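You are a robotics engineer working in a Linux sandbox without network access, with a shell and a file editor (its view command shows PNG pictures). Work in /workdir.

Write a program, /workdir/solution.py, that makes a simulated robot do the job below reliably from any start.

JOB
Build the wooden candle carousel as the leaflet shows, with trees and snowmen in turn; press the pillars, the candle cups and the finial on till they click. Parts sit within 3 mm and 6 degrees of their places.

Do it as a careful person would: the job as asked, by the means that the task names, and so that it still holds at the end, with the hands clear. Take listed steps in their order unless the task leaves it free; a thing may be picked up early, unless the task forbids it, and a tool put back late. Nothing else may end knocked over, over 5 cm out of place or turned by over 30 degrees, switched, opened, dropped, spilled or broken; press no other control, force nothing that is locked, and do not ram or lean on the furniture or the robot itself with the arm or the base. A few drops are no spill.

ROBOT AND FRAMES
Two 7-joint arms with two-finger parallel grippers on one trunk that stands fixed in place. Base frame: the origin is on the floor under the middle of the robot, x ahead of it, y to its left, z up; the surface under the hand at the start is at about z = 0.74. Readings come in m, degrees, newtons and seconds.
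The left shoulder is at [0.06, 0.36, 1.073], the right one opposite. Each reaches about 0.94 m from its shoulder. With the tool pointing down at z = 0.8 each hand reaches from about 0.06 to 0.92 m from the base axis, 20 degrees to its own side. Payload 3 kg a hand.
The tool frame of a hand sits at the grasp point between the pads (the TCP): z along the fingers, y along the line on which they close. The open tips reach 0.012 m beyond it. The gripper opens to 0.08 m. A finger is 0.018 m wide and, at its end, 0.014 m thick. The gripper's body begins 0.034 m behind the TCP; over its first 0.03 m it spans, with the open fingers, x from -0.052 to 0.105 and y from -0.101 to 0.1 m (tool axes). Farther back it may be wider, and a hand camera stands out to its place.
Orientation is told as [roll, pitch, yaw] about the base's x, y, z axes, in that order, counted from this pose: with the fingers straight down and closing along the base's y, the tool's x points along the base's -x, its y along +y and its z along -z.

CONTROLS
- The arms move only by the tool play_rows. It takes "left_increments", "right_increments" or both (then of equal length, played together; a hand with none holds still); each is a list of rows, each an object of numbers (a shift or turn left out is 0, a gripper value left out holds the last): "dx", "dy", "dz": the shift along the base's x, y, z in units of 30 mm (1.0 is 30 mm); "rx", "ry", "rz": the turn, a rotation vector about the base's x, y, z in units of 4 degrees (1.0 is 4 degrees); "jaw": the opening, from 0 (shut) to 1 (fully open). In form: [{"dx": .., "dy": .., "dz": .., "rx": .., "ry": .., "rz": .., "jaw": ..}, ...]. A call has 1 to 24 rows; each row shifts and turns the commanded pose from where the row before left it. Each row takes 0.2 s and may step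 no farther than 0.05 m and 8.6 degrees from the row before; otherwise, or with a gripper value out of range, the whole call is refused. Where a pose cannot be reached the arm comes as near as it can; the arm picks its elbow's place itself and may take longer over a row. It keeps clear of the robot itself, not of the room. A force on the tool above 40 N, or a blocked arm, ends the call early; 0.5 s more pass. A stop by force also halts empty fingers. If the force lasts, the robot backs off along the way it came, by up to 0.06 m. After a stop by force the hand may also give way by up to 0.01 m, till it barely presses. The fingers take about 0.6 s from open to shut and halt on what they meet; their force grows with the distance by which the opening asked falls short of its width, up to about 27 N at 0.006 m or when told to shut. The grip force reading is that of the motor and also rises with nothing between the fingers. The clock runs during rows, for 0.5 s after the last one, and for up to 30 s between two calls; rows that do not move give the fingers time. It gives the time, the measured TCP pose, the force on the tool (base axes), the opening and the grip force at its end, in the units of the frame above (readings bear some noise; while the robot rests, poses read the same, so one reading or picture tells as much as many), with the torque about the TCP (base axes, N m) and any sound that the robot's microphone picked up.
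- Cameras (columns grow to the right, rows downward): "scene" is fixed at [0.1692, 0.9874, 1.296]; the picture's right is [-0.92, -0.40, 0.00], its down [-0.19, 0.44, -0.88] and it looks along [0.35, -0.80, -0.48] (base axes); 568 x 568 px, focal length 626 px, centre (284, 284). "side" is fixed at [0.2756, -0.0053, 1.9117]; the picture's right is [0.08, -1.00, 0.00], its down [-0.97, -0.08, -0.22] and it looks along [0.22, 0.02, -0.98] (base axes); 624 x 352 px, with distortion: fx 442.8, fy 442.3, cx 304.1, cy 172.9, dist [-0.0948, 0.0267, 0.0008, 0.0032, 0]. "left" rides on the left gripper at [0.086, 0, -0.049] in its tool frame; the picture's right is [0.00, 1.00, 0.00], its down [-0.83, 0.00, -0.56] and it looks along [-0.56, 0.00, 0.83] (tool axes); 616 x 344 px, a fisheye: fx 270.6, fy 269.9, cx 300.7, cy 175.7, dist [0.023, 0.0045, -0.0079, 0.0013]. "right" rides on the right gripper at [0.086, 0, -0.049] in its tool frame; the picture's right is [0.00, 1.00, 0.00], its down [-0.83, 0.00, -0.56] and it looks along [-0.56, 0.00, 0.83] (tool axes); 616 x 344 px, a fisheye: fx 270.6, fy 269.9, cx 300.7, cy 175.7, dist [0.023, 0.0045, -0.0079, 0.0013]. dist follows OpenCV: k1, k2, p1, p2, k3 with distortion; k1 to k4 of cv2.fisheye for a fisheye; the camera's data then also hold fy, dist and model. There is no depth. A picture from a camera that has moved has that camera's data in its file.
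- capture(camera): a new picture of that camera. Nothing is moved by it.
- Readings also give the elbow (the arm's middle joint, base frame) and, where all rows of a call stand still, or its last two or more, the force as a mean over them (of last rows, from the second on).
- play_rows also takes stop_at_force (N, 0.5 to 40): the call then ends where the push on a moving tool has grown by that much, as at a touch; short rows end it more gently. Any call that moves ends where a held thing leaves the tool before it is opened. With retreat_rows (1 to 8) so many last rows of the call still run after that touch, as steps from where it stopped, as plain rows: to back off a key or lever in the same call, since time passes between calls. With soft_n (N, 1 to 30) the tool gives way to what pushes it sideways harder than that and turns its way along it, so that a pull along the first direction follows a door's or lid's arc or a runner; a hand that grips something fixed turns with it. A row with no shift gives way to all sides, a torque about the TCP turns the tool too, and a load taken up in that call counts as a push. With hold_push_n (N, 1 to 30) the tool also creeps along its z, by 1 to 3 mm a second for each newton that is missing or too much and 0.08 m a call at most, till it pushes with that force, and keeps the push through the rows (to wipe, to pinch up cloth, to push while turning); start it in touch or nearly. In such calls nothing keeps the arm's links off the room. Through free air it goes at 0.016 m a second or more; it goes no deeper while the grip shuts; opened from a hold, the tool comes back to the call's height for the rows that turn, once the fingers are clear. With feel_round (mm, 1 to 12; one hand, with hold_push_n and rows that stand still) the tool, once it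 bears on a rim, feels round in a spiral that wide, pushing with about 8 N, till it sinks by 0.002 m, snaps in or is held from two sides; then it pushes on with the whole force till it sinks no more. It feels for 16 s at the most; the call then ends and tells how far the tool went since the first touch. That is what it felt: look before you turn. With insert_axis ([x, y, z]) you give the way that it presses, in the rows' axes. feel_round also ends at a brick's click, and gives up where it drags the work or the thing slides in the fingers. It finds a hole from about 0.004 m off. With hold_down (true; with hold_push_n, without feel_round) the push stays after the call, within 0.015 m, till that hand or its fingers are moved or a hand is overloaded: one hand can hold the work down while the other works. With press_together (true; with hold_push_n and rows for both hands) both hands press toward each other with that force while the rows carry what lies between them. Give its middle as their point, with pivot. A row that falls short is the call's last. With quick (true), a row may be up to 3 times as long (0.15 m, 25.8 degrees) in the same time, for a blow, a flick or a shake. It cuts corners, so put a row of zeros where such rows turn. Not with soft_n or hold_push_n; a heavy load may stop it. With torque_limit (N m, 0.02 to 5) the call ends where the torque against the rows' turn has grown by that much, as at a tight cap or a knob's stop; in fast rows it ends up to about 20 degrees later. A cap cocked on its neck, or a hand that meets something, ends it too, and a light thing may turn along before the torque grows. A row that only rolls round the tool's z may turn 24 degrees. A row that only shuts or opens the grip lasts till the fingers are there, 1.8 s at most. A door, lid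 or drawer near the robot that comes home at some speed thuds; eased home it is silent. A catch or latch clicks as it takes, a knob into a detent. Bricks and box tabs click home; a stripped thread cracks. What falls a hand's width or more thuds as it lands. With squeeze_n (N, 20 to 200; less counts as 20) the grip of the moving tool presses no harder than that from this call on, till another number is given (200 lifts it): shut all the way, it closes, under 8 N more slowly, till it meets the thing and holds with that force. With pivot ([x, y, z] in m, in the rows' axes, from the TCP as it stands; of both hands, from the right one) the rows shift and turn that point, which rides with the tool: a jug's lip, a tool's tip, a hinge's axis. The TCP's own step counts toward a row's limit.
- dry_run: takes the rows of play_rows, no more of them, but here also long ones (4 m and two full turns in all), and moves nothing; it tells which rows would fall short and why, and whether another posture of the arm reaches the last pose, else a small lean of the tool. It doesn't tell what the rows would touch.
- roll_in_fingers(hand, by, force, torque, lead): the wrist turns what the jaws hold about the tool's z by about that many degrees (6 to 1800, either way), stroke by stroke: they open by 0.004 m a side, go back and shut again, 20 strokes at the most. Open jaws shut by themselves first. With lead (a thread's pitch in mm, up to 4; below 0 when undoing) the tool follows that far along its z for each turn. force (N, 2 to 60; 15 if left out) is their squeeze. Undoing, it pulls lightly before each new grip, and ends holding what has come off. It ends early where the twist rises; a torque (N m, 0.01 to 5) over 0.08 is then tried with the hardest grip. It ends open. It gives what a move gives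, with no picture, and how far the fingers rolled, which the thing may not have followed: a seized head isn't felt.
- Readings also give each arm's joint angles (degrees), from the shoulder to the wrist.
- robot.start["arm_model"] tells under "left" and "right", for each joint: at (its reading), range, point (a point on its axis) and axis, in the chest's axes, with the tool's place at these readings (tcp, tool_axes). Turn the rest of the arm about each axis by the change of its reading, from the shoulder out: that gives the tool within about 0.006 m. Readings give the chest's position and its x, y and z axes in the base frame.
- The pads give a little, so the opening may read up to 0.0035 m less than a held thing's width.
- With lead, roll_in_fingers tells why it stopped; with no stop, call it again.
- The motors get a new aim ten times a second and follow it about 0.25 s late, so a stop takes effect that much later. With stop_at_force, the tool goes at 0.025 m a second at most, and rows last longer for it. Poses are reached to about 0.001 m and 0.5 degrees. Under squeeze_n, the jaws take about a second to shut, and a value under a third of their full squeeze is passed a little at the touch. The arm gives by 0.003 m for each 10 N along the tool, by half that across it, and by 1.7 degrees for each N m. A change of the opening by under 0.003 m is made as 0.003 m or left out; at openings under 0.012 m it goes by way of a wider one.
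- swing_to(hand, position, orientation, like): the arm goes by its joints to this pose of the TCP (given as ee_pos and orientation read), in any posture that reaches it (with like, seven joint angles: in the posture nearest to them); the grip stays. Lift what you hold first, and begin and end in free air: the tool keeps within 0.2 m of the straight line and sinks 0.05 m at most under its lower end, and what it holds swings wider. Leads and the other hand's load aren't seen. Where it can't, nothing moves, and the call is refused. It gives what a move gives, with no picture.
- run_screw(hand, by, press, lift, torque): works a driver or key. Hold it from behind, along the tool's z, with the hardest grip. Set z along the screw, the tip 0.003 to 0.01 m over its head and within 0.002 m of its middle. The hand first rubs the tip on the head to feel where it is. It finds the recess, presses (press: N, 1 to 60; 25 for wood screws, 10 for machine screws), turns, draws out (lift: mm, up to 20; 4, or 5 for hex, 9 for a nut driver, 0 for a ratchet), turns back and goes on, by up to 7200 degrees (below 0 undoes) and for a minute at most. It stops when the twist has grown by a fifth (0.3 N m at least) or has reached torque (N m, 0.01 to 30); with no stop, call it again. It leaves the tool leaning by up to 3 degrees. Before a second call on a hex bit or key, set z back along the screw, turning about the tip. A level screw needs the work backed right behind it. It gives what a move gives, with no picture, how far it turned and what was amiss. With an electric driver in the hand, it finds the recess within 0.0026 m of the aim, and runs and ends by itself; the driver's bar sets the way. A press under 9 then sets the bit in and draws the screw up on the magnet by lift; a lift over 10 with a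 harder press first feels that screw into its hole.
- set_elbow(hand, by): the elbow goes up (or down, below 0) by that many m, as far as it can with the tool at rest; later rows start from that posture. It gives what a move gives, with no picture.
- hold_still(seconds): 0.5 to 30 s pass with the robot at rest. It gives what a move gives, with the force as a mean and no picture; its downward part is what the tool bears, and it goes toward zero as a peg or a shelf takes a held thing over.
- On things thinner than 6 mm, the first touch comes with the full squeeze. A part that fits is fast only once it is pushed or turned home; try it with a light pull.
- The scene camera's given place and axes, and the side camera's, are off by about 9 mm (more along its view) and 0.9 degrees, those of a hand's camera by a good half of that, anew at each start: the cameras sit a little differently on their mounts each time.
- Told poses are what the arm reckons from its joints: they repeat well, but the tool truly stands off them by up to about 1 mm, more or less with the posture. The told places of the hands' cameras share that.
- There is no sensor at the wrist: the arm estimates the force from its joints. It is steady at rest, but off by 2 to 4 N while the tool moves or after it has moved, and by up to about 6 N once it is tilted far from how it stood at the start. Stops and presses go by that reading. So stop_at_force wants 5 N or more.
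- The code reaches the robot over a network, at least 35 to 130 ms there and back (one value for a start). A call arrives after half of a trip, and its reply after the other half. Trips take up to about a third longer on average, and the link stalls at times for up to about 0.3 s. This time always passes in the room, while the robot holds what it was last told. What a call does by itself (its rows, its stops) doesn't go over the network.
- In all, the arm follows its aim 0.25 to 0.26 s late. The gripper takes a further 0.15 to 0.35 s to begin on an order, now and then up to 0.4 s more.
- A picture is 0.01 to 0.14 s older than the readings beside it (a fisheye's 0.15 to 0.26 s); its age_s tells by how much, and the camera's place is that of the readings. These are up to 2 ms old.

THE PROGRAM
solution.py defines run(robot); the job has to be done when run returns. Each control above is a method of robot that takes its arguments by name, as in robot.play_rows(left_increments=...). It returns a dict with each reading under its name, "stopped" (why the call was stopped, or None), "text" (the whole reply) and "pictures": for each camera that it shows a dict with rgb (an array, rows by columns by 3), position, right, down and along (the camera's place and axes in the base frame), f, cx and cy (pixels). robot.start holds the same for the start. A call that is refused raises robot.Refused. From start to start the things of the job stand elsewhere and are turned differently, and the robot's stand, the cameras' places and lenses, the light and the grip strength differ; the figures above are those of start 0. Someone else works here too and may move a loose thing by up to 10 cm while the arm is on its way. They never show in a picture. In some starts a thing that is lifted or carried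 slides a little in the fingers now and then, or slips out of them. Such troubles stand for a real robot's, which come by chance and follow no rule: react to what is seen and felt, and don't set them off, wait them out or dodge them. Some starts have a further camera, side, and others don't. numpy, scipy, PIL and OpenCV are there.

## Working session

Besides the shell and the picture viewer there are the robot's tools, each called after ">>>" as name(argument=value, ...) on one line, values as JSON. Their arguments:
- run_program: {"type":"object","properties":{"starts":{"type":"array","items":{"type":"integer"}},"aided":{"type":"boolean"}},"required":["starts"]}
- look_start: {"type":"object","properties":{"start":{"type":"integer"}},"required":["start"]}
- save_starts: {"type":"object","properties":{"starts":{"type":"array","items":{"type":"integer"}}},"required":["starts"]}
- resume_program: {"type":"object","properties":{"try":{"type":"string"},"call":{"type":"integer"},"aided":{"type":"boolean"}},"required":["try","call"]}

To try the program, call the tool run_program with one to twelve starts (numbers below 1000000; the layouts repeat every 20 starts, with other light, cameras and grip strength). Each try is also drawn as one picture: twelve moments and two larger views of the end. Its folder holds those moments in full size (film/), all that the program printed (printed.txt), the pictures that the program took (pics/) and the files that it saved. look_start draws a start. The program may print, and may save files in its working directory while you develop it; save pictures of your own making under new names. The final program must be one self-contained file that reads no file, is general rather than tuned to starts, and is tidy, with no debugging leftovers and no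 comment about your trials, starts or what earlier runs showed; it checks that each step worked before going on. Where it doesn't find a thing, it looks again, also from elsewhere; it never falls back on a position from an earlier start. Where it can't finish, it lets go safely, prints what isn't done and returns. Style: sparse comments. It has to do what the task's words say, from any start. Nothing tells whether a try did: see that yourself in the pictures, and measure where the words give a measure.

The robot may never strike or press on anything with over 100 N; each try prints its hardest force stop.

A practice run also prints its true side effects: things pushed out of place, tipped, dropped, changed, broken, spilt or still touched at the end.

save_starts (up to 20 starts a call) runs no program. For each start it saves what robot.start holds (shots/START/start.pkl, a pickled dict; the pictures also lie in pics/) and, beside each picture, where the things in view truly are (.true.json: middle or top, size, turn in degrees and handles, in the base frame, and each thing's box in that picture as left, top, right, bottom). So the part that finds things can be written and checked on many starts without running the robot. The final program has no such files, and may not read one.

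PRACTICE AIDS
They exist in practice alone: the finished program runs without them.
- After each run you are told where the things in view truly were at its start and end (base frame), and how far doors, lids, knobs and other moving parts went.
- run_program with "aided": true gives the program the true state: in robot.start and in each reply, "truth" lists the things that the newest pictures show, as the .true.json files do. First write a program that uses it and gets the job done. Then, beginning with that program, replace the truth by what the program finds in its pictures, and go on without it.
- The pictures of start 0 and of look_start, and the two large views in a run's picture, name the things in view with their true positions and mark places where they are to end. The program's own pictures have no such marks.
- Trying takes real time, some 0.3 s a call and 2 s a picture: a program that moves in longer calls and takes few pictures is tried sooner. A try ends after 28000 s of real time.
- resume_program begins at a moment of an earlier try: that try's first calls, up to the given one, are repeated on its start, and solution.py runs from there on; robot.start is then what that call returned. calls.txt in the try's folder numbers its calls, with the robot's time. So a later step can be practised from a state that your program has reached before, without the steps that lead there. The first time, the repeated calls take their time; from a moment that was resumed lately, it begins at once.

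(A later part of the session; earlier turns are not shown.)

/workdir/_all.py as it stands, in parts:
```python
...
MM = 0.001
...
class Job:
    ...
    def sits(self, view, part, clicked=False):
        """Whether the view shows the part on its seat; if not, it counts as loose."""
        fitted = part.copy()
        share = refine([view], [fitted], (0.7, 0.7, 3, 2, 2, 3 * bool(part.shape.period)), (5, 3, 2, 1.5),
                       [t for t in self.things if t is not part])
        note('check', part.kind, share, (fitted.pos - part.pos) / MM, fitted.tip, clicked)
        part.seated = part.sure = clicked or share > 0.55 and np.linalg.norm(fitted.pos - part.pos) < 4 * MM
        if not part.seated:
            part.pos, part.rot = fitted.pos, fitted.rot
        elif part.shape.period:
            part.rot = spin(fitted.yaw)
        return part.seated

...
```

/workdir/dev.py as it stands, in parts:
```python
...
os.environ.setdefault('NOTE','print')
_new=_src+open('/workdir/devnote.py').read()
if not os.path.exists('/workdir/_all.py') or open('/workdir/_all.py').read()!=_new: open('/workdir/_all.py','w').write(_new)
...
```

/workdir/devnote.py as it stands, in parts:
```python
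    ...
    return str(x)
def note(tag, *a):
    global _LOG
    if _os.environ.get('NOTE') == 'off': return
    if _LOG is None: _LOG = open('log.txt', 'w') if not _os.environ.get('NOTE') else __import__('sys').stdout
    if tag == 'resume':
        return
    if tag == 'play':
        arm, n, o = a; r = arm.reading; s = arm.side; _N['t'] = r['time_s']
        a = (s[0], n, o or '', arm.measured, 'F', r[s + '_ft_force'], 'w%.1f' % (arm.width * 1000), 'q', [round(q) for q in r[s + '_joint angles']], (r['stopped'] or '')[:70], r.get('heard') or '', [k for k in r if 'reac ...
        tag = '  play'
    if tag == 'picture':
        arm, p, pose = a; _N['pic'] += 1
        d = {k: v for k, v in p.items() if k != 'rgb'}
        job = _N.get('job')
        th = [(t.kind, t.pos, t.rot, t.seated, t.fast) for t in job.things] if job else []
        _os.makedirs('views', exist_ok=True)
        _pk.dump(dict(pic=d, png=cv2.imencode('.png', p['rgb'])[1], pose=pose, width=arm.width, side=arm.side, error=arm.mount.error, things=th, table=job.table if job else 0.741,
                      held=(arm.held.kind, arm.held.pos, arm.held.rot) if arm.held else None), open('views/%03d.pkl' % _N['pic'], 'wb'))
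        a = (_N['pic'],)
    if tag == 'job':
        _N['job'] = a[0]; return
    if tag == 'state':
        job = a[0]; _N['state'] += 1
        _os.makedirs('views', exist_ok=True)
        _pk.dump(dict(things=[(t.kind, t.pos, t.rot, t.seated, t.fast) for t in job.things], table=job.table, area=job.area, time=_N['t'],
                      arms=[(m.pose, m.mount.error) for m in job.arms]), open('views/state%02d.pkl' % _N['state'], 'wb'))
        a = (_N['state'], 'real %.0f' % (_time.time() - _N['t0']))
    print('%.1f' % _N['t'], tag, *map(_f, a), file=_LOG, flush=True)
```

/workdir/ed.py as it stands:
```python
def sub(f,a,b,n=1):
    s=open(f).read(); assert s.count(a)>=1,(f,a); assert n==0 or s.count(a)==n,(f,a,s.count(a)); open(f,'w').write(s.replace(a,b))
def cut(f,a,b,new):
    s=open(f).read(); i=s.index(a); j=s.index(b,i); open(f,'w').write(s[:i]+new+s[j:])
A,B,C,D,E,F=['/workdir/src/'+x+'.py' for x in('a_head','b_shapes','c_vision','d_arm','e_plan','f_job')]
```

>>> run_program(starts=[200,201,202,203,204,205,209,211,212,213])

```text
start 200: the program crashed; ended at 317 s after 153 calls; force stops 0; side effects: none; picture: runs/014_start200/film.png
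truly, at the start (base frame, m): carousel base middle [0.538, 0.014, 0.761], turned -95.0 degrees; carousel turntable middle [0.634, 0.27, 0.835], turned 33.0 degrees; wooden snowman middle [0.337, -0.073, 0.77], turned -56.0 degrees; red candle middle [0.524, -0.174, 0.779], turned -96.0 degrees; wooden fir tree middle [0.346, -0.311, 0.771], turned 138.0 degrees; red candle middle [0.518, -0.234, 0.779], turned -96.0 degrees; wooden snowman middle [0.685, -0.229, 0.77], turned 179.0 degrees; red candle middle [0.512, -0.293, 0.779], turned -96.0 degrees; wooden fir tree middle [0.686, -0.359, 0.771], turned 129.0 degrees; red candle middle [0.506, -0.353, 0.779], turned -96.0 degrees; carousel top frame middle [0.656, 0.484, 0.751], turned -122.0 degrees; carousel fan middle [0.402, 0.396, 0.757], turned 39.0 degrees; carousel pillar middle [0.587, -0.18, 0.81], turned -96.0 degrees; candle cup middle [0.332, -0.179, 0.754], turned 172.0 degrees; carousel pillar middle [0.581, -0.24, 0.81], turned -96.0 degrees; candle cup middle [0.447, -0.188, 0.754], turned 2.0 degrees
truly, at the end (base frame, m): carousel base middle [0.538, 0.014, 0.761], turned -95.0 degrees; carousel turntable middle [0.538, 0.014, 0.86], turned 34.0 degrees; wooden snowman middle [0.337, -0.073, 0.77], turned -56.0 degrees; red candle middle [0.524, -0.174, 0.779], turned -96.0 degrees; wooden fir tree middle [0.346, -0.311, 0.771], turned 138.0 degrees; red candle middle [0.518, -0.234, 0.779], turned -96.0 degrees; wooden snowman middle [0.685, -0.229, 0.77], turned 179.0 degrees; red candle middle [0.512, -0.293, 0.779], turned -96.0 degrees; wooden fir tree middle [0.72, -0.274, 0.75], turned -52.0 degrees; red candle middle [0.506, -0.353, 0.779], turned -96.0 degrees; carousel top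 frame middle [0.656, 0.484, 0.751], turned -122.0 degrees; carousel fan middle [0.402, 0.396, 0.757], turned 39.0 degrees; carousel pillar middle [0.587, -0.18, 0.81], turned -96.0 degrees; candle cup middle [0.332, -0.179, 0.754], turned 172.0 degrees; carousel pillar middle [0.581, -0.24, 0.81], turned -96.0 degrees; candle cup middle [0.447, -0.188, 0.754], turned 2.0 degrees
the right arm stopped: stopped in row 8 (right hand): the held thing left the tool; the commanded pose is now the measured one; looking again
Traceback (most recent call last):
  File "solution.py", line 1958, in run
    job.build()
    ~~~~~~~~~^^
  File "solution.py", line 1937, in build
    self.survey(in_a_row and in_a_row - 1)
    ~~~~~~~~~~~^^^^^^^^^^^^^^^^^^^^^^^^^^^
  File "solution.py", line 1368, in survey
    self.locate()
    ~~~~~~~~~~~^^
  File "solution.py", line 1472, in locate
    found += self.find(views, kind, found, self.built)
             ~~~~~~~~~^^^^^^^^^^^^^^^^^^^^^^^^^^^^^^^^
  File "solution.py", line 1452, in find
    note('found', kind, [x for c in chosen for x in c])
    ~~~~^^^^^^^^^^^^^^^^^^^^^^^^^^^^^^^^^^^^^^^^^^^^^^^
  File "solution.py", line 2008, in note
    print('%.1f' % _N['t'], tag, *map(_f, a), file=_LOG, flush=True)
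    ~~~~~^^^^^^^^^^^^^^^^^^^^^^^^^^^^^^^^^^^^^^^^^^^^^^^^^^^^^^^^^^^
  File "solution.py", line 1979, in _f
    if isinstance(x, (np.ndarray, list, tuple)): return '[' + ' '.join(map(_f, x)) + ']'
                                                              ~~~~~~~~^^^^^^^^^^^^
  File "solution.py", line 1974, in _f
    return '<%s %.1f %.1f %.1f tip%.1f %.1f%s>' % (x.kind, *(x.pos * 1000), x.tip, x.yaw if x.tip < 20 and x.shape.period else bearing(x.axis), ' S' * x.seated)
                                                                                                                                                ~~~~~^~~~~~~~~~
TypeError: can't multiply sequence by non-int of type 'numpy.bool'

start 201: the program ran to its end; ended at 1085 s after 553 calls; force stops 0; side effects: none; picture: runs/014_start201/film.png
truly, at the start (base frame, m): carousel base middle [0.622, 0.134, 0.761], turned -95.0 degrees; carousel turntable middle [0.717, 0.369, 0.835], turned -119.0 degrees; wooden snowman middle [0.469, 0.221, 0.77], turned 20.0 degrees; red candle middle [0.583, -0.041, 0.779], turned -84.0 degrees; wooden fir tree middle [0.462, -0.287, 0.771], turned 155.0 degrees; red candle middle [0.59, -0.101, 0.779], turned -84.0 degrees; wooden snowman middle [0.453, 0.008, 0.77], turned 153.0 degrees; red candle middle [0.596, -0.16, 0.779], turned -84.0 degrees; wooden fir tree middle [0.733, -0.332, 0.771], turned -59.0 degrees; red candle middle [0.603, -0.22, 0.779], turned -84.0 degrees; carousel top frame middle [0.872, 0.556, 0.751], turned 33.0 degrees; carousel fan middle [0.482, 0.405, 0.757], turned -168.0 degrees; carousel pillar middle [0.647, -0.034, 0.81], turned -84.0 degrees; candle cup middle [0.549, -0.288, 0.754], turned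 -161.0 degrees; carousel pillar middle [0.653, -0.094, 0.81], turned -84.0 degrees; candle cup middle [0.429, -0.354, 0.754], turned -112.0 degrees
truly, at the end (base frame, m): carousel base middle [0.622, 0.135, 0.761], turned -96.0 degrees; carousel turntable middle [0.622, 0.134, 0.86], turned 160.0 degrees; wooden snowman middle [0.611, 0.104, 0.804], turned -128.0 degrees; red candle middle [0.613, 0.047, 0.81], turned -84.0 degrees; wooden fir tree middle [0.652, 0.123, 0.805], turned 74.0 degrees; red candle middle [0.709, 0.126, 0.81], turned -83.0 degrees; wooden snowman middle [0.633, 0.164, 0.804], turned 152.0 degrees; red candle middle [0.631, 0.222, 0.81], turned -84.0 degrees; wooden fir tree middle [0.592, 0.145, 0.805], turned -139.0 degrees; red candle middle [0.534, 0.144, 0.81], turned -36.0 degrees; carousel top frame middle [0.621, 0.135, 0.888], turned -6.0 degrees; carousel fan middle [0.622, 0.134, 0.929], turned -168.0 degrees; carousel pillar middle [0.673, 0.176, 0.825], turned -96.0 degrees; candle cup middle [0.613, 0.047, 0.776], turned -173.0 degrees; carousel pillar middle [0.58, 0.186, 0.825], turned -84.0 degrees; candle cup middle [0.631, 0.222, 0.776], turned -118.0 degrees
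The carousel is built.

start 202: the program crashed; ended at 693 s after 357 calls; force stops 0; side effects: none; picture: runs/014_start202/film.png
truly, at the start (base frame, m): carousel base middle [0.603, 0.183, 0.761], turned 4.0 degrees; carousel turntable middle [0.652, 0.387, 0.835], turned -171.0 degrees; wooden snowman middle [0.413, 0.149, 0.77], turned 173.0 degrees; red candle middle [0.578, -0.01, 0.779], turned -90.0 degrees; wooden fir tree middle [0.525, -0.033, 0.771], turned 3.0 degrees; red candle middle [0.578, -0.07, 0.779], turned -90.0 degrees; wooden snowman middle [0.469, -0.193, 0.77], turned 156.0 degrees; red candle middle [0.578, -0.13, 0.779], turned -90.0 degrees; wooden fir tree middle [0.468, -0.13, 0.771], turned 85.0 degrees; red candle middle [0.578, -0.19, 0.779], turned -90.0 degrees; carousel top frame middle [0.761, 0.559, 0.751], turned -93.0 degrees; carousel fan middle [0.435, 0.583, 0.757], turned 147.0 degrees; carousel pillar middle [0.642, -0.01, 0.81], turned -90.0 degrees; candle cup middle [0.428, 0.059, 0.754], turned -174.0 degrees; carousel pillar middle [0.642, -0.07, 0.81], turned -90.0 degrees; candle cup middle [0.459, -0.002, 0.754], turned 151.0 degrees
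truly, at the end (base frame, m): carousel base middle [0.603, 0.183, 0.761], turned 4.0 degrees; carousel turntable middle [0.602, 0.183, 0.86], turned -171.0 degrees; wooden snowman middle [0.598, 0.214, 0.804], turned -151.0 degrees; red candle middle [0.578, -0.01, 0.779], turned -90.0 degrees; wooden fir tree middle [0.634, 0.188, 0.805], turned -81.0 degrees; red candle middle [0.578, -0.07, 0.779], turned -90.0 degrees; wooden snowman middle [0.607, 0.151, 0.804], turned 129.0 degrees; red candle middle [0.578, -0.13, 0.779], turned -90.0 degrees; wooden fir tree middle [0.571, 0.178, 0.805], turned -36.0 degrees; red candle middle [0.578, -0.19, 0.779], turned -90.0 degrees; carousel top frame middle [0.761, 0.559, 0.751], turned -93.0 degrees; carousel fan middle [0.435, 0.583, 0.757], turned 147.0 degrees; carousel pillar middle [0.652, 0.139, 0.825], turned -91.0 degrees; candle cup middle [0.428, 0.059, 0.754], turned -174.0 degrees; carousel pillar middle [0.553, 0.226, 0.825], turned -89.0 degrees; candle cup middle [0.459, -0.002, 0.754], turned 151.0 degrees
the cup is not where it was; looking again
Traceback (most recent call last):
  File "solution.py", line 1958, in run
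    job.build()
    ~~~~~~~~~^^
  File "solution.py", line 1937, in build
    self.survey(in_a_row and in_a_row - 1)
    ~~~~~~~~~~~^^^^^^^^^^^^^^^^^^^^^^^^^^^
  File "solution.py", line 1368, in survey
    self.locate()
    ~~~~~~~~~~~^^
  File "solution.py", line 1472, in locate
    found += self.find(views, kind, found, self.built)
             ~~~~~~~~~^^^^^^^^^^^^^^^^^^^^^^^^^^^^^^^^
  File "solution.py", line 1452, in find
    note('found', kind, [x for c in chosen for x in c])
    ~~~~^^^^^^^^^^^^^^^^^^^^^^^^^^^^^^^^^^^^^^^^^^^^^^^
  File "solution.py", line 2008, in note
    print('%.1f' % _N['t'], tag, *map(_f, a), file=_LOG, flush=True)
    ~~~~~^^^^^^^^^^^^^^^^^^^^^^^^^^^^^^^^^^^^^^^^^^^^^^^^^^^^^^^^^^^
  File "solution.py", line 1979, in _f
    if isinstance(x, (np.ndarray, list, tuple)): return '[' + ' '.join(map(_f, x)) + ']'
                                                              ~~~~~~~~^^^^^^^^^^^^
  File "solution.py", line 1974, in _f
    return '<%s %.1f %.1f %.1f tip%.1f %.1f%s>' % (x.kind, *(x.pos * 1000), x.tip, x.yaw if x.tip < 20 and x.shape.period else bearing(x.axis), ' S' * x.seated)
                                                                                                                                                ~~~~~^~~~~~~~~~
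TypeError: can't multiply sequence by non-int of type 'numpy.bool'

start 203: the program crashed; ended at 377 s after 190 calls; force stops 0; side effects: none; picture: runs/014_start203/film.png
truly, at the start (base frame, m): carousel base middle [0.612, 0.144, 0.761], turned 83.0 degrees; carousel turntable middle [0.64, 0.329, 0.835], turned -87.0 degrees; wooden snowman middle [0.483, -0.35, 0.77], turned -59.0 degrees; red candle middle [0.573, -0.038, 0.779], turned -89.0 degrees; wooden fir tree middle [0.781, -0.086, 0.771], turned -36.0 degrees; red candle middle [0.574, -0.098, 0.779], turned -89.0 degrees; wooden snowman middle [0.366, 0.142, 0.77], turned 61.0 degrees; red candle middle [0.575, -0.158, 0.779], turned -89.0 degrees; wooden fir tree middle [0.734, -0.237, 0.771], turned 107.0 degrees; red candle middle [0.577, -0.218, 0.779], turned -89.0 degrees; carousel top frame middle [0.749, 0.535, 0.751], turned 50.0 degrees; carousel fan middle [0.449, 0.564, 0.757], turned -108.0 degrees; carousel pillar middle [0.637, -0.037, 0.81], turned -89.0 degrees; candle cup middle [0.451, -0.08, 0.754], turned 36.0 degrees; carousel pillar middle [0.638, -0.097, 0.81], turned -89.0 degrees; candle cup middle [0.435, -0.221, 0.754], turned 104.0 degrees
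truly, at the end (base frame, m): carousel base middle [0.612, 0.146, 0.761], turned 83.0 degrees; carousel turntable middle [0.612, 0.145, 0.86], turned -87.0 degrees; wooden snowman middle [0.483, -0.35, 0.77], turned -59.0 degrees; red candle middle [0.573, -0.038, 0.779], turned -89.0 degrees; wooden fir tree middle [0.781, -0.086, 0.771], turned -36.0 degrees; red candle middle [0.574, -0.098, 0.779], turned -89.0 degrees; wooden snowman middle [0.366, 0.142, 0.77], turned 61.0 degrees; red candle middle [0.575, -0.158, 0.779], turned -89.0 degrees; wooden fir tree middle [0.399, 0.245, 0.771], turned 124.0 degrees; red candle middle [0.577, -0.218, 0.779], turned -89.0 degrees; carousel top frame middle [0.749, 0.535, 0.751], turned 50.0 degrees; carousel fan middle [0.449, 0.564, 0.757], turned -108.0 degrees; carousel pillar middle [0.637, -0.037, 0.81], turned -89.0 degrees; candle cup middle [0.451, -0.08, 0.754], turned 36.0 degrees; carousel pillar middle [0.638, -0.097, 0.81], turned -89.0 degrees; candle cup middle [0.435, -0.221, 0.754], turned 104.0 degrees
the tree does not go on; looking again
Traceback (most recent call last):
  File "solution.py", line 1958, in run
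    job.build()
    ~~~~~~~~~^^
  File "solution.py", line 1937, in build
    self.survey(in_a_row and in_a_row - 1)
    ~~~~~~~~~~~^^^^^^^^^^^^^^^^^^^^^^^^^^^
  File "solution.py", line 1368, in survey
    self.locate()
    ~~~~~~~~~~~^^
  File "solution.py", line 1472, in locate
    found += self.find(views, kind, found, self.built)
             ~~~~~~~~~^^^^^^^^^^^^^^^^^^^^^^^^^^^^^^^^
  File "solution.py", line 1452, in find
    note('found', kind, [x for c in chosen for x in c])
    ~~~~^^^^^^^^^^^^^^^^^^^^^^^^^^^^^^^^^^^^^^^^^^^^^^^
  File "solution.py", line 2008, in note
    print('%.1f' % _N['t'], tag, *map(_f, a), file=_LOG, flush=True)
    ~~~~~^^^^^^^^^^^^^^^^^^^^^^^^^^^^^^^^^^^^^^^^^^^^^^^^^^^^^^^^^^^
  File "solution.py", line 1979, in _f
    if isinstance(x, (np.ndarray, list, tuple)): return '[' + ' '.join(map(_f, x)) + ']'
                                                              ~~~~~~~~^^^^^^^^^^^^
  File "solution.py", line 1974, in _f
    return '<%s %.1f %.1f %.1f tip%.1f %.1f%s>' % (x.kind, *(x.pos * 1000), x.tip, x.yaw if x.tip < 20 and x.shape.period else bearing(x.axis), ' S' * x.seated)
                                                                                                                                                ~~~~~^~~~~~~~~~
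TypeError: can't multiply sequence by non-int of type 'numpy.bool'

start 204: the program crashed; ended at 955 s after 528 calls; force stops 0; side effects: none; picture: runs/014_start204/film.png
truly, at the start (base frame, m): carousel base middle [0.602, 0.12, 0.761], turned -79.0 degrees; carousel turntable middle [0.668, 0.372, 0.835], turned -91.0 degrees; wooden snowman middle [0.377, -0.073, 0.77], turned -15.0 degrees; red candle middle [0.57, -0.072, 0.779], turned -88.0 degrees; wooden fir tree middle [0.403, -0.161, 0.771], turned 178.0 degrees; red candle middle [0.572, -0.132, 0.779], turned -88.0 degrees; wooden snowman middle [0.37, -0.249, 0.77], turned 178.0 degrees; red candle middle [0.574, -0.192, 0.779], turned -88.0 degrees; wooden fir tree middle [0.372, -0.34, 0.771], turned 126.0 degrees; red candle middle [0.576, -0.252, 0.779], turned -88.0 degrees; carousel top frame middle [0.777, 0.513, 0.751], turned 103.0 degrees; carousel fan middle [0.494, 0.509, 0.757], turned -95.0 degrees; carousel pillar middle [0.634, -0.07, 0.81], turned -88.0 degrees; candle cup middle [0.706, -0.135, 0.754], turned 47.0 degrees; carousel pillar middle [0.636, -0.13, 0.81], turned -88.0 degrees; candle cup middle [0.497, -0.17, 0.754], turned 134.0 degrees
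truly, at the end (base frame, m): carousel base middle [0.602, 0.12, 0.761], turned -80.0 degrees; carousel turntable middle [0.602, 0.12, 0.86], turned 147.0 degrees; wooden snowman middle [0.584, 0.093, 0.804], turned -161.0 degrees; red candle middle [0.439, -0.099, 0.771], turned -99.0 degrees; wooden fir tree middle [0.629, 0.102, 0.805], turned 91.0 degrees; red candle middle [0.572, -0.132, 0.779], turned -88.0 degrees; wooden snowman middle [0.62, 0.147, 0.804], turned 180.0 degrees; red candle middle [0.586, 0.206, 0.81], turned -87.0 degrees; wooden fir tree middle [0.575, 0.137, 0.805], turned -47.0 degrees; red candle middle [0.618, 0.033, 0.81], turned -101.0 degrees; carousel top frame middle [0.777, 0.513, 0.751], turned 103.0 degrees; carousel fan middle [0.494, 0.509, 0.757], turned -95.0 degrees; carousel pillar middle [0.639, 0.174, 0.825], turned -88.0 degrees; candle cup middle [0.515, 0.104, 0.776], turned 46.0 degrees; carousel pillar middle [0.548, 0.157, 0.825], turned -89.0 degrees; candle cup middle [0.586, 0.206, 0.776], turned 61.0 degrees
the candle does not go on; looking again
Traceback (most recent call last):
  File "solution.py", line 1958, in run
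    job.build()
    ~~~~~~~~~^^
  File "solution.py", line 1937, in build
    self.survey(in_a_row and in_a_row - 1)
    ~~~~~~~~~~~^^^^^^^^^^^^^^^^^^^^^^^^^^^
  File "solution.py", line 1368, in survey
    self.locate()
    ~~~~~~~~~~~^^
  File "solution.py", line 1472, in locate
    found += self.find(views, kind, found, self.built)
             ~~~~~~~~~^^^^^^^^^^^^^^^^^^^^^^^^^^^^^^^^
  File "solution.py", line 1452, in find
    note('found', kind, [x for c in chosen for x in c])
    ~~~~^^^^^^^^^^^^^^^^^^^^^^^^^^^^^^^^^^^^^^^^^^^^^^^
  File "solution.py", line 2008, in note
    print('%.1f' % _N['t'], tag, *map(_f, a), file=_LOG, flush=True)
    ~~~~~^^^^^^^^^^^^^^^^^^^^^^^^^^^^^^^^^^^^^^^^^^^^^^^^^^^^^^^^^^^
  File "solution.py", line 1979, in _f
    if isinstance(x, (np.ndarray, list, tuple)): return '[' + ' '.join(map(_f, x)) + ']'
                                                              ~~~~~~~~^^^^^^^^^^^^
  File "solution.py", line 1974, in _f
    return '<%s %.1f %.1f %.1f tip%.1f %.1f%s>' % (x.kind, *(x.pos * 1000), x.tip, x.yaw if x.tip < 20 and x.shape.period else bearing(x.axis), ' S' * x.seated)
                                                                                                                                                ~~~~~^~~~~~~~~~
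TypeError: can't multiply sequence by non-int of type 'numpy.bool'

start 205: the program ran to its end; ended at 1136 s after 582 calls; force stops 0; side effects: none; picture: runs/014_start205/film.png
truly, at the start (base frame, m): carousel base middle [0.462, 0.222, 0.761], turned -79.0 degrees; carousel turntable middle [0.617, 0.432, 0.835], turned 78.0 degrees; wooden snowman middle [0.36, -0.086, 0.77], turned 102.0 degrees; red candle middle [0.528, -0.005, 0.779], turned -86.0 degrees; wooden fir tree middle [0.406, 0.032, 0.771], turned -162.0 degrees; red candle middle [0.532, -0.065, 0.779], turned -86.0 degrees; wooden snowman middle [0.392, -0.025, 0.77], turned -149.0 degrees; red candle middle [0.537, -0.125, 0.779], turned -86.0 degrees; wooden fir tree middle [0.469, 0.006, 0.771], turned 48.0 degrees; red candle middle [0.541, -0.185, 0.779], turned -86.0 degrees; carousel top frame middle [0.697, 0.624, 0.751], turned 11.0 degrees; carousel fan middle [0.381, 0.588, 0.757], turned 21.0 degrees; carousel pillar middle [0.592, -0.001, 0.81], turned -86.0 degrees; candle cup middle [0.332, 0.043, 0.754], turned -9.0 degrees; carousel pillar middle [0.596, -0.061, 0.81], turned -86.0 degrees; candle cup middle [0.449, -0.197, 0.754], turned 61.0 degrees
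truly, at the end (base frame, m): carousel base middle [0.462, 0.222, 0.761], turned -80.0 degrees; carousel turntable middle [0.462, 0.222, 0.86], turned -141.0 degrees; wooden snowman middle [0.442, 0.247, 0.804], turned -94.0 degrees; red candle middle [0.375, 0.207, 0.81], turned -49.0 degrees; wooden fir tree middle [0.437, 0.202, 0.805], turned 52.0 degrees; red candle middle [0.478, 0.135, 0.81], turned -110.0 degrees; wooden snowman middle [0.482, 0.197, 0.804], turned 117.0 degrees; red candle middle [0.549, 0.238, 0.81], turned -98.0 degrees; wooden fir tree middle [0.487, 0.242, 0.805], turned 36.0 degrees; red candle middle [0.447, 0.309, 0.81], turned -86.0 degrees; carousel top frame middle [0.463, 0.223, 0.888], turned -80.0 degrees; carousel fan middle [0.462, 0.222, 0.929], turned 25.0 degrees; carousel pillar middle [0.408, 0.26, 0.825], turned -87.0 degrees; candle cup middle [0.549, 0.238, 0.776], turned -12.0 degrees; carousel pillar middle [0.516, 0.184, 0.825], turned -87.0 degrees; candle cup middle [0.478, 0.136, 0.776], turned -12.0 degrees
The carousel is built.

start 209: the program ran to its end; ended at 1063 s after 572 calls; force stops 0; side effects: none; picture: runs/014_start209/film.png
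truly, at the start (base frame, m): carousel base middle [0.528, 0.055, 0.761], turned 174.0 degrees; carousel turntable middle [0.74, 0.057, 0.835], turned -66.0 degrees; wooden snowman middle [0.527, -0.118, 0.77], turned 55.0 degrees; red candle middle [0.628, -0.11, 0.779], turned -90.0 degrees; wooden fir tree middle [0.592, -0.414, 0.771], turned -138.0 degrees; red candle middle [0.628, -0.17, 0.779], turned -90.0 degrees; wooden snowman middle [0.552, -0.305, 0.77], turned 0.0 degrees; red candle middle [0.628, -0.23, 0.779], turned -90.0 degrees; wooden fir tree middle [0.484, -0.283, 0.771], turned 69.0 degrees; red candle middle [0.628, -0.29, 0.779], turned -90.0 degrees; carousel top frame middle [0.879, 0.378, 0.751], turned 16.0 degrees; carousel fan middle [0.563, 0.53, 0.757], turned -18.0 degrees; carousel pillar middle [0.692, -0.11, 0.81], turned -90.0 degrees; candle cup middle [0.469, -0.184, 0.754], turned 120.0 degrees; carousel pillar middle [0.692, -0.17, 0.81], turned -90.0 degrees; candle cup middle [0.765, -0.111, 0.754], turned 170.0 degrees
truly, at the end (base frame, m): carousel base middle [0.529, 0.055, 0.761], turned 174.0 degrees; carousel turntable middle [0.529, 0.055, 0.86], turned 96.0 degrees; wooden snowman middle [0.497, 0.051, 0.804], turned -143.0 degrees; red candle middle [0.441, 0.064, 0.81], turned -78.0 degrees; wooden fir tree middle [0.526, 0.086, 0.805], turned 24.0 degrees; red candle middle [0.539, 0.142, 0.81], turned -102.0 degrees; wooden snowman middle [0.56, 0.058, 0.804], turned 79.0 degrees; red candle middle [0.519, -0.033, 0.81], turned -90.0 degrees; wooden fir tree middle [0.532, 0.023, 0.805], turned 46.0 degrees; red candle middle [0.617, 0.045, 0.81], turned -90.0 degrees; carousel top frame middle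 [0.529, 0.055, 0.888], turned -97.0 degrees; carousel fan middle [0.528, 0.055, 0.929], turned -19.0 degrees; carousel pillar middle [0.58, 0.096, 0.825], turned -90.0 degrees; candle cup middle [0.538, 0.142, 0.776], turned 130.0 degrees; carousel pillar middle [0.57, 0.003, 0.825], turned -90.0 degrees; candle cup middle [0.441, 0.064, 0.776], turned 169.0 degrees
The carousel is built.

start 211: the program crashed; ended at 685 s after 370 calls; force stops 0; side effects: none; picture: runs/014_start211/film.png
truly, at the start (base frame, m): carousel base middle [0.506, 0.047, 0.761], turned -91.0 degrees; carousel turntable middle [0.642, 0.268, 0.835], turned -172.0 degrees; wooden snowman middle [0.415, -0.314, 0.77], turned 151.0 degrees; red candle middle [0.536, -0.111, 0.779], turned -91.0 degrees; wooden fir tree middle [0.33, -0.175, 0.771], turned -77.0 degrees; red candle middle [0.535, -0.171, 0.779], turned -91.0 degrees; wooden snowman middle [0.686, -0.069, 0.77], turned -54.0 degrees; red candle middle [0.534, -0.231, 0.779], turned -91.0 degrees; wooden fir tree middle [0.704, -0.163, 0.771], turned -154.0 degrees; red candle middle [0.533, -0.291, 0.779], turned -91.0 degrees; carousel top frame middle [0.702, 0.471, 0.751], turned -81.0 degrees; carousel fan middle [0.424, 0.484, 0.757], turned -154.0 degrees; carousel pillar middle [0.6, -0.113, 0.81], turned -91.0 degrees; candle cup middle [0.34, -0.119, 0.754], turned -143.0 degrees; carousel pillar middle [0.599, -0.173, 0.81], turned -91.0 degrees; candle cup middle [0.347, 0.058, 0.754], turned -98.0 degrees
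truly, at the end (base frame, m): carousel base middle [0.506, 0.047, 0.761], turned -91.0 degrees; carousel turntable middle [0.506, 0.047, 0.86], turned -9.0 degrees; wooden snowman middle [0.511, 0.078, 0.804], turned -62.0 degrees; red candle middle [0.536, -0.111, 0.779], turned -91.0 degrees; wooden fir tree middle [0.474, 0.052, 0.805], turned 74.0 degrees; red candle middle [0.535, -0.171, 0.779], turned -91.0 degrees; wooden snowman middle [0.501, 0.015, 0.804], turned -104.0 degrees; red candle middle [0.534, -0.231, 0.779], turned -91.0 degrees; wooden fir tree middle [0.537, 0.042, 0.805], turned -117.0 degrees; red candle middle [0.533, -0.291, 0.779], turned -91.0 degrees; carousel top frame middle [0.702, 0.471, 0.751], turned -81.0 degrees; carousel fan middle [0.424, 0.484, 0.757], turned -154.0 degrees; carousel pillar middle [0.46, 0.094, 0.825], turned -89.0 degrees; candle cup middle [0.34, -0.119, 0.754], turned -143.0 degrees; carousel pillar middle [0.553, 0.093, 0.825], turned -92.0 degrees; candle cup middle [0.347, 0.058, 0.754], turned -98.0 degrees
the cup is not where it was; looking again
Traceback (most recent call last):
  File "solution.py", line 1958, in run
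    job.build()
    ~~~~~~~~~^^
  File "solution.py", line 1937, in build
    self.survey(in_a_row and in_a_row - 1)
    ~~~~~~~~~~~^^^^^^^^^^^^^^^^^^^^^^^^^^^
  File "solution.py", line 1368, in survey
    self.locate()
    ~~~~~~~~~~~^^
  File "solution.py", line 1472, in locate
    found += self.find(views, kind, found, self.built)
             ~~~~~~~~~^^^^^^^^^^^^^^^^^^^^^^^^^^^^^^^^
  File "solution.py", line 1452, in find
    note('found', kind, [x for c in chosen for x in c])
    ~~~~^^^^^^^^^^^^^^^^^^^^^^^^^^^^^^^^^^^^^^^^^^^^^^^
  File "solution.py", line 2008, in note
    print('%.1f' % _N['t'], tag, *map(_f, a), file=_LOG, flush=True)
    ~~~~~^^^^^^^^^^^^^^^^^^^^^^^^^^^^^^^^^^^^^^^^^^^^^^^^^^^^^^^^^^^
  File "solution.py", line 1979, in _f
    if isinstance(x, (np.ndarray, list, tuple)): return '[' + ' '.join(map(_f, x)) + ']'
                                                              ~~~~~~~~^^^^^^^^^^^^
  File "solution.py", line 1974, in _f
    return '<%s %.1f %.1f %.1f tip%.1f %.1f%s>' % (x.kind, *(x.pos * 1000), x.tip, x.yaw if x.tip < 20 and x.shape.period else bearing(x.axis), ' S' * x.seated)
                                                                                                                                                ~~~~~^~~~~~~~~~
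TypeError: can't multiply sequence by non-int of type 'numpy.bool'

start 212: the program crashed; ended at 723 s after 366 calls; force stops 0; side effects: none; picture: runs/014_start212/film.png
truly, at the start (base frame, m): carousel base middle [0.516, 0.226, 0.761], turned 93.0 degrees; carousel turntable middle [0.708, 0.359, 0.835], turned -87.0 degrees; wooden snowman middle [0.701, 0.207, 0.77], turned 162.0 degrees; red candle middle [0.573, 0.055, 0.779], turned -82.0 degrees; wooden fir tree middle [0.863, -0.152, 0.771], turned -84.0 degrees; red candle middle [0.582, -0.004, 0.779], turned -82.0 degrees; wooden snowman middle [0.562, -0.207, 0.77], turned -104.0 degrees; red candle middle [0.59, -0.064, 0.779], turned -82.0 degrees; wooden fir tree middle [0.487, -0.005, 0.771], turned 12.0 degrees; red candle middle [0.598, -0.123, 0.779], turned -82.0 degrees; carousel top frame middle [0.859, 0.539, 0.751], turned -91.0 degrees; carousel fan middle [0.524, 0.592, 0.757], turned -93.0 degrees; carousel pillar middle [0.637, 0.064, 0.81], turned -82.0 degrees; candle cup middle [0.535, -0.281, 0.754], turned 127.0 degrees; carousel pillar middle [0.645, 0.005, 0.81], turned -82.0 degrees; candle cup middle [0.43, -0.125, 0.754], turned -14.0 degrees
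truly, at the end (base frame, m): carousel base middle [0.517, 0.227, 0.761], turned 92.0 degrees; carousel turntable middle [0.517, 0.227, 0.86], turned -9.0 degrees; wooden snowman middle [0.486, 0.232, 0.804], turned -134.0 degrees; red candle middle [0.573, 0.055, 0.779], turned -82.0 degrees; wooden fir tree middle [0.512, 0.195, 0.805], turned -38.0 degrees; red candle middle [0.582, -0.004, 0.779], turned -82.0 degrees; wooden snowman middle [0.549, 0.222, 0.804], turned -26.0 degrees; red candle middle [0.59, -0.064, 0.779], turned -82.0 degrees; wooden fir tree middle [0.522, 0.258, 0.805], turned 47.0 degrees; red candle middle [0.598, -0.123, 0.779], turned -82.0 degrees; carousel top frame middle [0.859, 0.539, 0.751], turned -91.0 degrees; carousel fan middle [0.524, 0.592, 0.757], turned -93.0 degrees; carousel pillar middle [0.566, 0.182, 0.825], turned -82.0 degrees; candle cup middle [0.517, -0.192, 0.754], turned 138.0 degrees; carousel pillar middle [0.562, 0.276, 0.825], turned -81.0 degrees; candle cup middle [0.43, -0.125, 0.754], turned -14.0 degrees
the cup was missed; looking again
Traceback (most recent call last):
  File "solution.py", line 1958, in run
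    job.build()
    ~~~~~~~~~^^
  File "solution.py", line 1937, in build
    self.survey(in_a_row and in_a_row - 1)
    ~~~~~~~~~~~^^^^^^^^^^^^^^^^^^^^^^^^^^^
  File "solution.py", line 1368, in survey
    self.locate()
    ~~~~~~~~~~~^^
  File "solution.py", line 1472, in locate
    found += self.find(views, kind, found, self.built)
             ~~~~~~~~~^^^^^^^^^^^^^^^^^^^^^^^^^^^^^^^^
  File "solution.py", line 1452, in find
    note('found', kind, [x for c in chosen for x in c])
    ~~~~^^^^^^^^^^^^^^^^^^^^^^^^^^^^^^^^^^^^^^^^^^^^^^^
  File "solution.py", line 2008, in note
    print('%.1f' % _N['t'], tag, *map(_f, a), file=_LOG, flush=True)
    ~~~~~^^^^^^^^^^^^^^^^^^^^^^^^^^^^^^^^^^^^^^^^^^^^^^^^^^^^^^^^^^^
  File "solution.py", line 1979, in _f
    if isinstance(x, (np.ndarray, list, tuple)): return '[' + ' '.join(map(_f, x)) + ']'
                                                              ~~~~~~~~^^^^^^^^^^^^
  File "solution.py", line 1974, in _f
    return '<%s %.1f %.1f %.1f tip%.1f %.1f%s>' % (x.kind, *(x.pos * 1000), x.tip, x.yaw if x.tip < 20 and x.shape.period else bearing(x.axis), ' S' * x.seated)
                                                                                                                                                ~~~~~^~~~~~~~~~
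TypeError: can't multiply sequence by non-int of type 'numpy.bool'

start 213: the program crashed; ended at 1041 s after 573 calls; force stops 0; side effects: none; picture: runs/014_start213/film.png
truly, at the start (base frame, m): carousel base middle [0.498, 0.107, 0.761], turned -32.0 degrees; carousel turntable middle [0.74, 0.223, 0.835], turned -63.0 degrees; wooden snowman middle [0.744, 0.069, 0.77], turned 122.0 degrees; red candle middle [0.632, -0.158, 0.779], turned -85.0 degrees; wooden fir tree middle [0.499, -0.193, 0.771], turned 172.0 degrees; red candle middle [0.637, -0.218, 0.779], turned -85.0 degrees; wooden snowman middle [0.746, -0.004, 0.77], turned 74.0 degrees; red candle middle [0.643, -0.278, 0.779], turned -85.0 degrees; wooden fir tree middle [0.486, -0.421, 0.771], turned 51.0 degrees; red candle middle [0.648, -0.337, 0.779], turned -85.0 degrees; carousel top frame middle [0.723, 0.488, 0.751], turned 71.0 degrees; carousel fan middle [0.496, 0.429, 0.757], turned 96.0 degrees; carousel pillar middle [0.696, -0.152, 0.81], turned -85.0 degrees; candle cup middle [0.565, -0.16, 0.754], turned -131.0 degrees; carousel pillar middle [0.701, -0.212, 0.81], turned -85.0 degrees; candle cup middle [0.664, -0.421, 0.754], turned 37.0 degrees
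truly, at the end (base frame, m): carousel base middle [0.498, 0.105, 0.761], turned -31.0 degrees; carousel turntable middle [0.498, 0.105, 0.86], turned 175.0 degrees; wooden snowman middle [0.496, 0.073, 0.804], turned -72.0 degrees; red candle middle [0.543, 0.181, 0.81], turned -121.0 degrees; wooden fir tree middle [0.53, 0.102, 0.805], turned 104.0 degrees; red candle middle [0.423, 0.15, 0.81], turned -72.0 degrees; wooden snowman middle [0.501, 0.137, 0.804], turned 49.0 degrees; red candle middle [0.453, 0.029, 0.81], turned -97.0 degrees; wooden fir tree middle [0.466, 0.107, 0.805], turned -70.0 degrees; red candle middle [0.574, 0.06, 0.81], turned -85.0 degrees; carousel top frame middle [0.498, 0.105, 0.888], turned 59.0 degrees; carousel fan middle [0.496, 0.427, 0.757], turned 92.0 degrees; carousel pillar middle [0.434, 0.089, 0.825], turned -85.0 degrees; candle cup middle [0.453, 0.03, 0.776], turned -103.0 degrees; carousel pillar middle [0.514, 0.041, 0.825], turned -83.0 degrees; candle cup middle [0.422, 0.15, 0.776], turned 109.0 degrees
the left arm stopped: stopped in row 6 (left hand): the held thing left the tool; the commanded pose is now the measured one; looking again
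Traceback (most recent call last):
  File "solution.py", line 1958, in run
    job.build()
    ~~~~~~~~~^^
  File "solution.py", line 1937, in build
    self.survey(in_a_row and in_a_row - 1)
    ~~~~~~~~~~~^^^^^^^^^^^^^^^^^^^^^^^^^^^
  File "solution.py", line 1368, in survey
    self.locate()
    ~~~~~~~~~~~^^
  File "solution.py", line 1472, in locate
    found += self.find(views, kind, found, self.built)
             ~~~~~~~~~^^^^^^^^^^^^^^^^^^^^^^^^^^^^^^^^
  File "solution.py", line 1452, in find
    note('found', kind, [x for c in chosen for x in c])
    ~~~~^^^^^^^^^^^^^^^^^^^^^^^^^^^^^^^^^^^^^^^^^^^^^^^
  File "solution.py", line 2008, in note
    print('%.1f' % _N['t'], tag, *map(_f, a), file=_LOG, flush=True)
    ~~~~~^^^^^^^^^^^^^^^^^^^^^^^^^^^^^^^^^^^^^^^^^^^^^^^^^^^^^^^^^^^
  File "solution.py", line 1979, in _f
    if isinstance(x, (np.ndarray, list, tuple)): return '[' + ' '.join(map(_f, x)) + ']'
                                                              ~~~~~~~~^^^^^^^^^^^^
  File "solution.py", line 1974, in _f
    return '<%s %.1f %.1f %.1f tip%.1f %.1f%s>' % (x.kind, *(x.pos * 1000), x.tip, x.yaw if x.tip < 20 and x.shape.period else bearing(x.axis), ' S' * x.seated)
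                                                                                                                                                ~~~~~^~~~~~~~~~
TypeError: can't multiply sequence by non-int of type 'numpy.bool'
```

```bash
cd /workdir && python3 - <<'E'
from ed import *
sub('devnote.py',"' S' * x.seated","' S' * bool(x.seated)")
sub('devnote.py',"def note(tag, *a):\n    global _LOG","def note(tag, *a):\n    try: _note(tag, *a)\n    except Exception as e: print('note failed', tag, repr(e))\ndef _note(tag, *a):\n    global _LOG")
sub(F,"part.seated = part.sure = clicked or share > 0.55 and np.linalg.norm(fitted.pos - part.pos) < 4 * MM","part.seated = part.sure = bool(clicked or share > 0.55 and np.linalg.norm(fitted.pos - part.pos) < 4 * MM)")
E
python3 lg.py 014 | grep -E "^014|!!|P[0-9.]* P|SLID|turn[0-9-]| h\.[0-5]| t\.[0-5]|at0\.[0-4]" | cut -c1-330
```

```text
014_start200
249 r tree c0.4 p-36/-36: #30 !stopped in row 8 (right hand): the held thing left the tool; !! the right arm stopped: stopped in row 8 (right hand): the held thin
014_start201
586 r cup c0.8 p-16/-16: #74 SLID0.8 [0.7 -0.2 0.1] [0.2 3.4 -0.0] P1.8 !snap27 C0.9 [-0.0 0.4 0.2] 0.3
628 r cup c0.8 p-8/-8: #79 SLID0.9 [1.1 0.2 -0.8] [0.3 2.4 -0.1] P1.1 !snap15 C0.9 [-0.1 0.5 0.8] 0.5
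676 l cup c1.0 p-24/-24: #84 SLID0.8 [1.6 0.2 -1.4] [0.8 4.1 0.0] SLID0.8 [1.5 0.0 -0.3] [-0.7 1.3 0.5] P0.8 !snap16 C0.9 [0.0 -0.2 0.1] 0.1
760 l candle c0.3 p-8/-8: #94 SLID0.9 [-2.1 0.9 1.3] [-0.5 -2.2 0.0] P1.3 C0.9 [0.6 0.1 0.5] 0.2
878 l candle c0.3 p-8/-8: #109 P10.5 P0.7 C0.9 [0.2 0.0 1.1] 0.3
014_start202
629 r cup c0.5 p-16/-16: #72 at0.00 !! the cup is not where it was
014_start203
245 r tree c0.5 p-36/-36: #30 P4.2 P5.2 P4.2 P4.2 P4.5 P5.5 P3.9 P5.2 P4.2 P5.5 P3.7 P4.8 P3.8 !! the tree does not go on
014_start204
230 l snowman c0.6 p-36/-36: #30 SLID0.9 [-1.8 -0.7 -0.4] [0.7 -2.9 -0.0] P0.4 C0.9 [0.5 -0.0 1.3] 0.0
374 l snowman c3.0 p-33/-33: #47 SLID0.8 [-2.8 -0.3 0.6] [-0.3 -2.0 -0.0] P0.2 C0.9 [0.2 0.3 0.1] 0.0
581 r cup c0.4 p-8/-8: #72 SLID0.9 [3.5 -0.2 -1.4] [0.1 3.6 0.1] P0.8 !snap17 C0.9 [0.2 -0.1 0.8] 0.2
617 r cup c0.4 p-8/-8: #77 SLID0.9 [2.0 0.0 -0.1] [0.3 4.1 0.0] P0.8 !snap17 C0.9 [-0.1 0.2 0.4] 0.1
662 l cup c1.0 p-8/-8: #82 SLID0.9 [0.9 0.1 -1.1] [-0.3 2.4 0.0] P0.8 !snap15 C0.9 [-0.0 0.0 0.5] 0.0
824 l candle c0.4 p-8/-8: #102 SLID0.9 [0.1 -0.0 2.9] [0.4 4.4 -0.0] P2.6 P2.6 P2.6 P2.6 P2.6 P2.8 P2.9 P2.8 P2.5 P2.6 P2.7 P2.3 P2.8 !! the candle does not go on
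014_start205
257 l snowman c1.5 p-36/-36: #30 SLID0.8 [-1.1 0.2 0.0] [-0.3 -0.9 0.0] P0.5 C0.9 [0.4 0.1 1.3] 0.3
637 l cup c0.4 p-16/-16: #76 SLID0.8 [1.0 0.1 -0.8] [0.3 0.9 0.0] P1.9 !snap14 C0.9 [0.0 0.1 0.8] 0.2
685 r cup c0.7 p-16/-16: #81 h.69 SLID0.9 [2.0 0.2 -0.4] [0.1 2.3 -0.2] P1.1 !snap14 C0.8 [0.0 0.2 0.5] 0.4
736 l cup c1.0 p-24/-24: #86 h.51 SLID0.8 [3.6 -0.1 -0.2] [-0.3 -3.2 -0.4] P1.2 !snap16 C0.9 [0.1 0.0 0.6] 0.2
786 r cup c1.3 p-16/-16: #91 SLID0.8 [1.2 0.3 -0.1] [0.0 1.6 0.0] P1.2 !snap16 C0.9 [0.1 0.3 0.4] 0.1
954 l candle c0.8 p-16/-16: #111 P10.2 P0.2 C0.9 [-0.0 0.1 0.4] 0.6
014_start209
288 l snowman c2.0 p-33/-33: #35 P0.6 C0.9 [-0.4 0.9 0.7] 0.3 turn2.64
630 r cup c0.8 p-16/-16: #79 SLID0.9 [-1.3 0.9 -0.0] [-0.0 -2.8 -0.1] P1.4 !snap15 C0.9 [-0.2 -0.2 0.4] 0.2
670 r cup c1.1 p-30/-30: #84 h.62 SLID0.7 [-2.3 0.3 0.1] [-0.2 -2.2 -0.0] P1.6 !snap16 C0.8 [-0.0 0.3 0.3] 0.1
784 r candle c0.5 p-8/-8: #99 P10.6 P0.7 C0.9 [-0.2 0.0 0.9] 0.3
862 l candle c0.5 p-16/-16: #109 SLID0.9 [-3.0 0.6 1.5] [-0.3 -2.7 0.0] P1.6 C0.9 [0.3 0.1 1.5] 0.1
992 l finial c0.4 p-24/59: #124 h.19 SLID0.8 [2.5 0.7 -1.4] [0.1 9.9 0.0] P9.0 P9.4 P9.0 P9.1 P8.9 P9.6 P0.7 !snap15 C0.9 [-0.0 -0.2 -1.8] 0.6
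014_start211
618 r cup c0.4 p-16/-16: #74 at0.00 !! the cup is not where it was
014_start212
648 r cup c0.5 p-16/-16: #76 !! the cup was missed
014_start213
195 l finial c8.4 p-16/0: GRIP42 #25 h.62 SLID0.7 [-0.8 0.0 11.1] [-0.4 -10.1 0.0]
614 l cup c1.0 p-16/-16: #76 SLID0.8 [0.1 0.0 -0.6] [0.2 1.9 -0.2] P1.1 !snap12 C0.9 [-0.1 -0.1 0.3] 0.0
742 r cup c4.7 p-36/-36: #91 SLID0.8 [-1.7 -0.0 0.3] [-0.0 -1.4 0.0] P1.3 !snap26 C0.8 [-0.2 0.3 0.0] 0.0
982 l fan c0.8 p8/8: #121 !stopped in row 6 (left hand): the held thing left the tool;  !! the left arm stopped: stopped in row 6 (left hand): the held thing 
```

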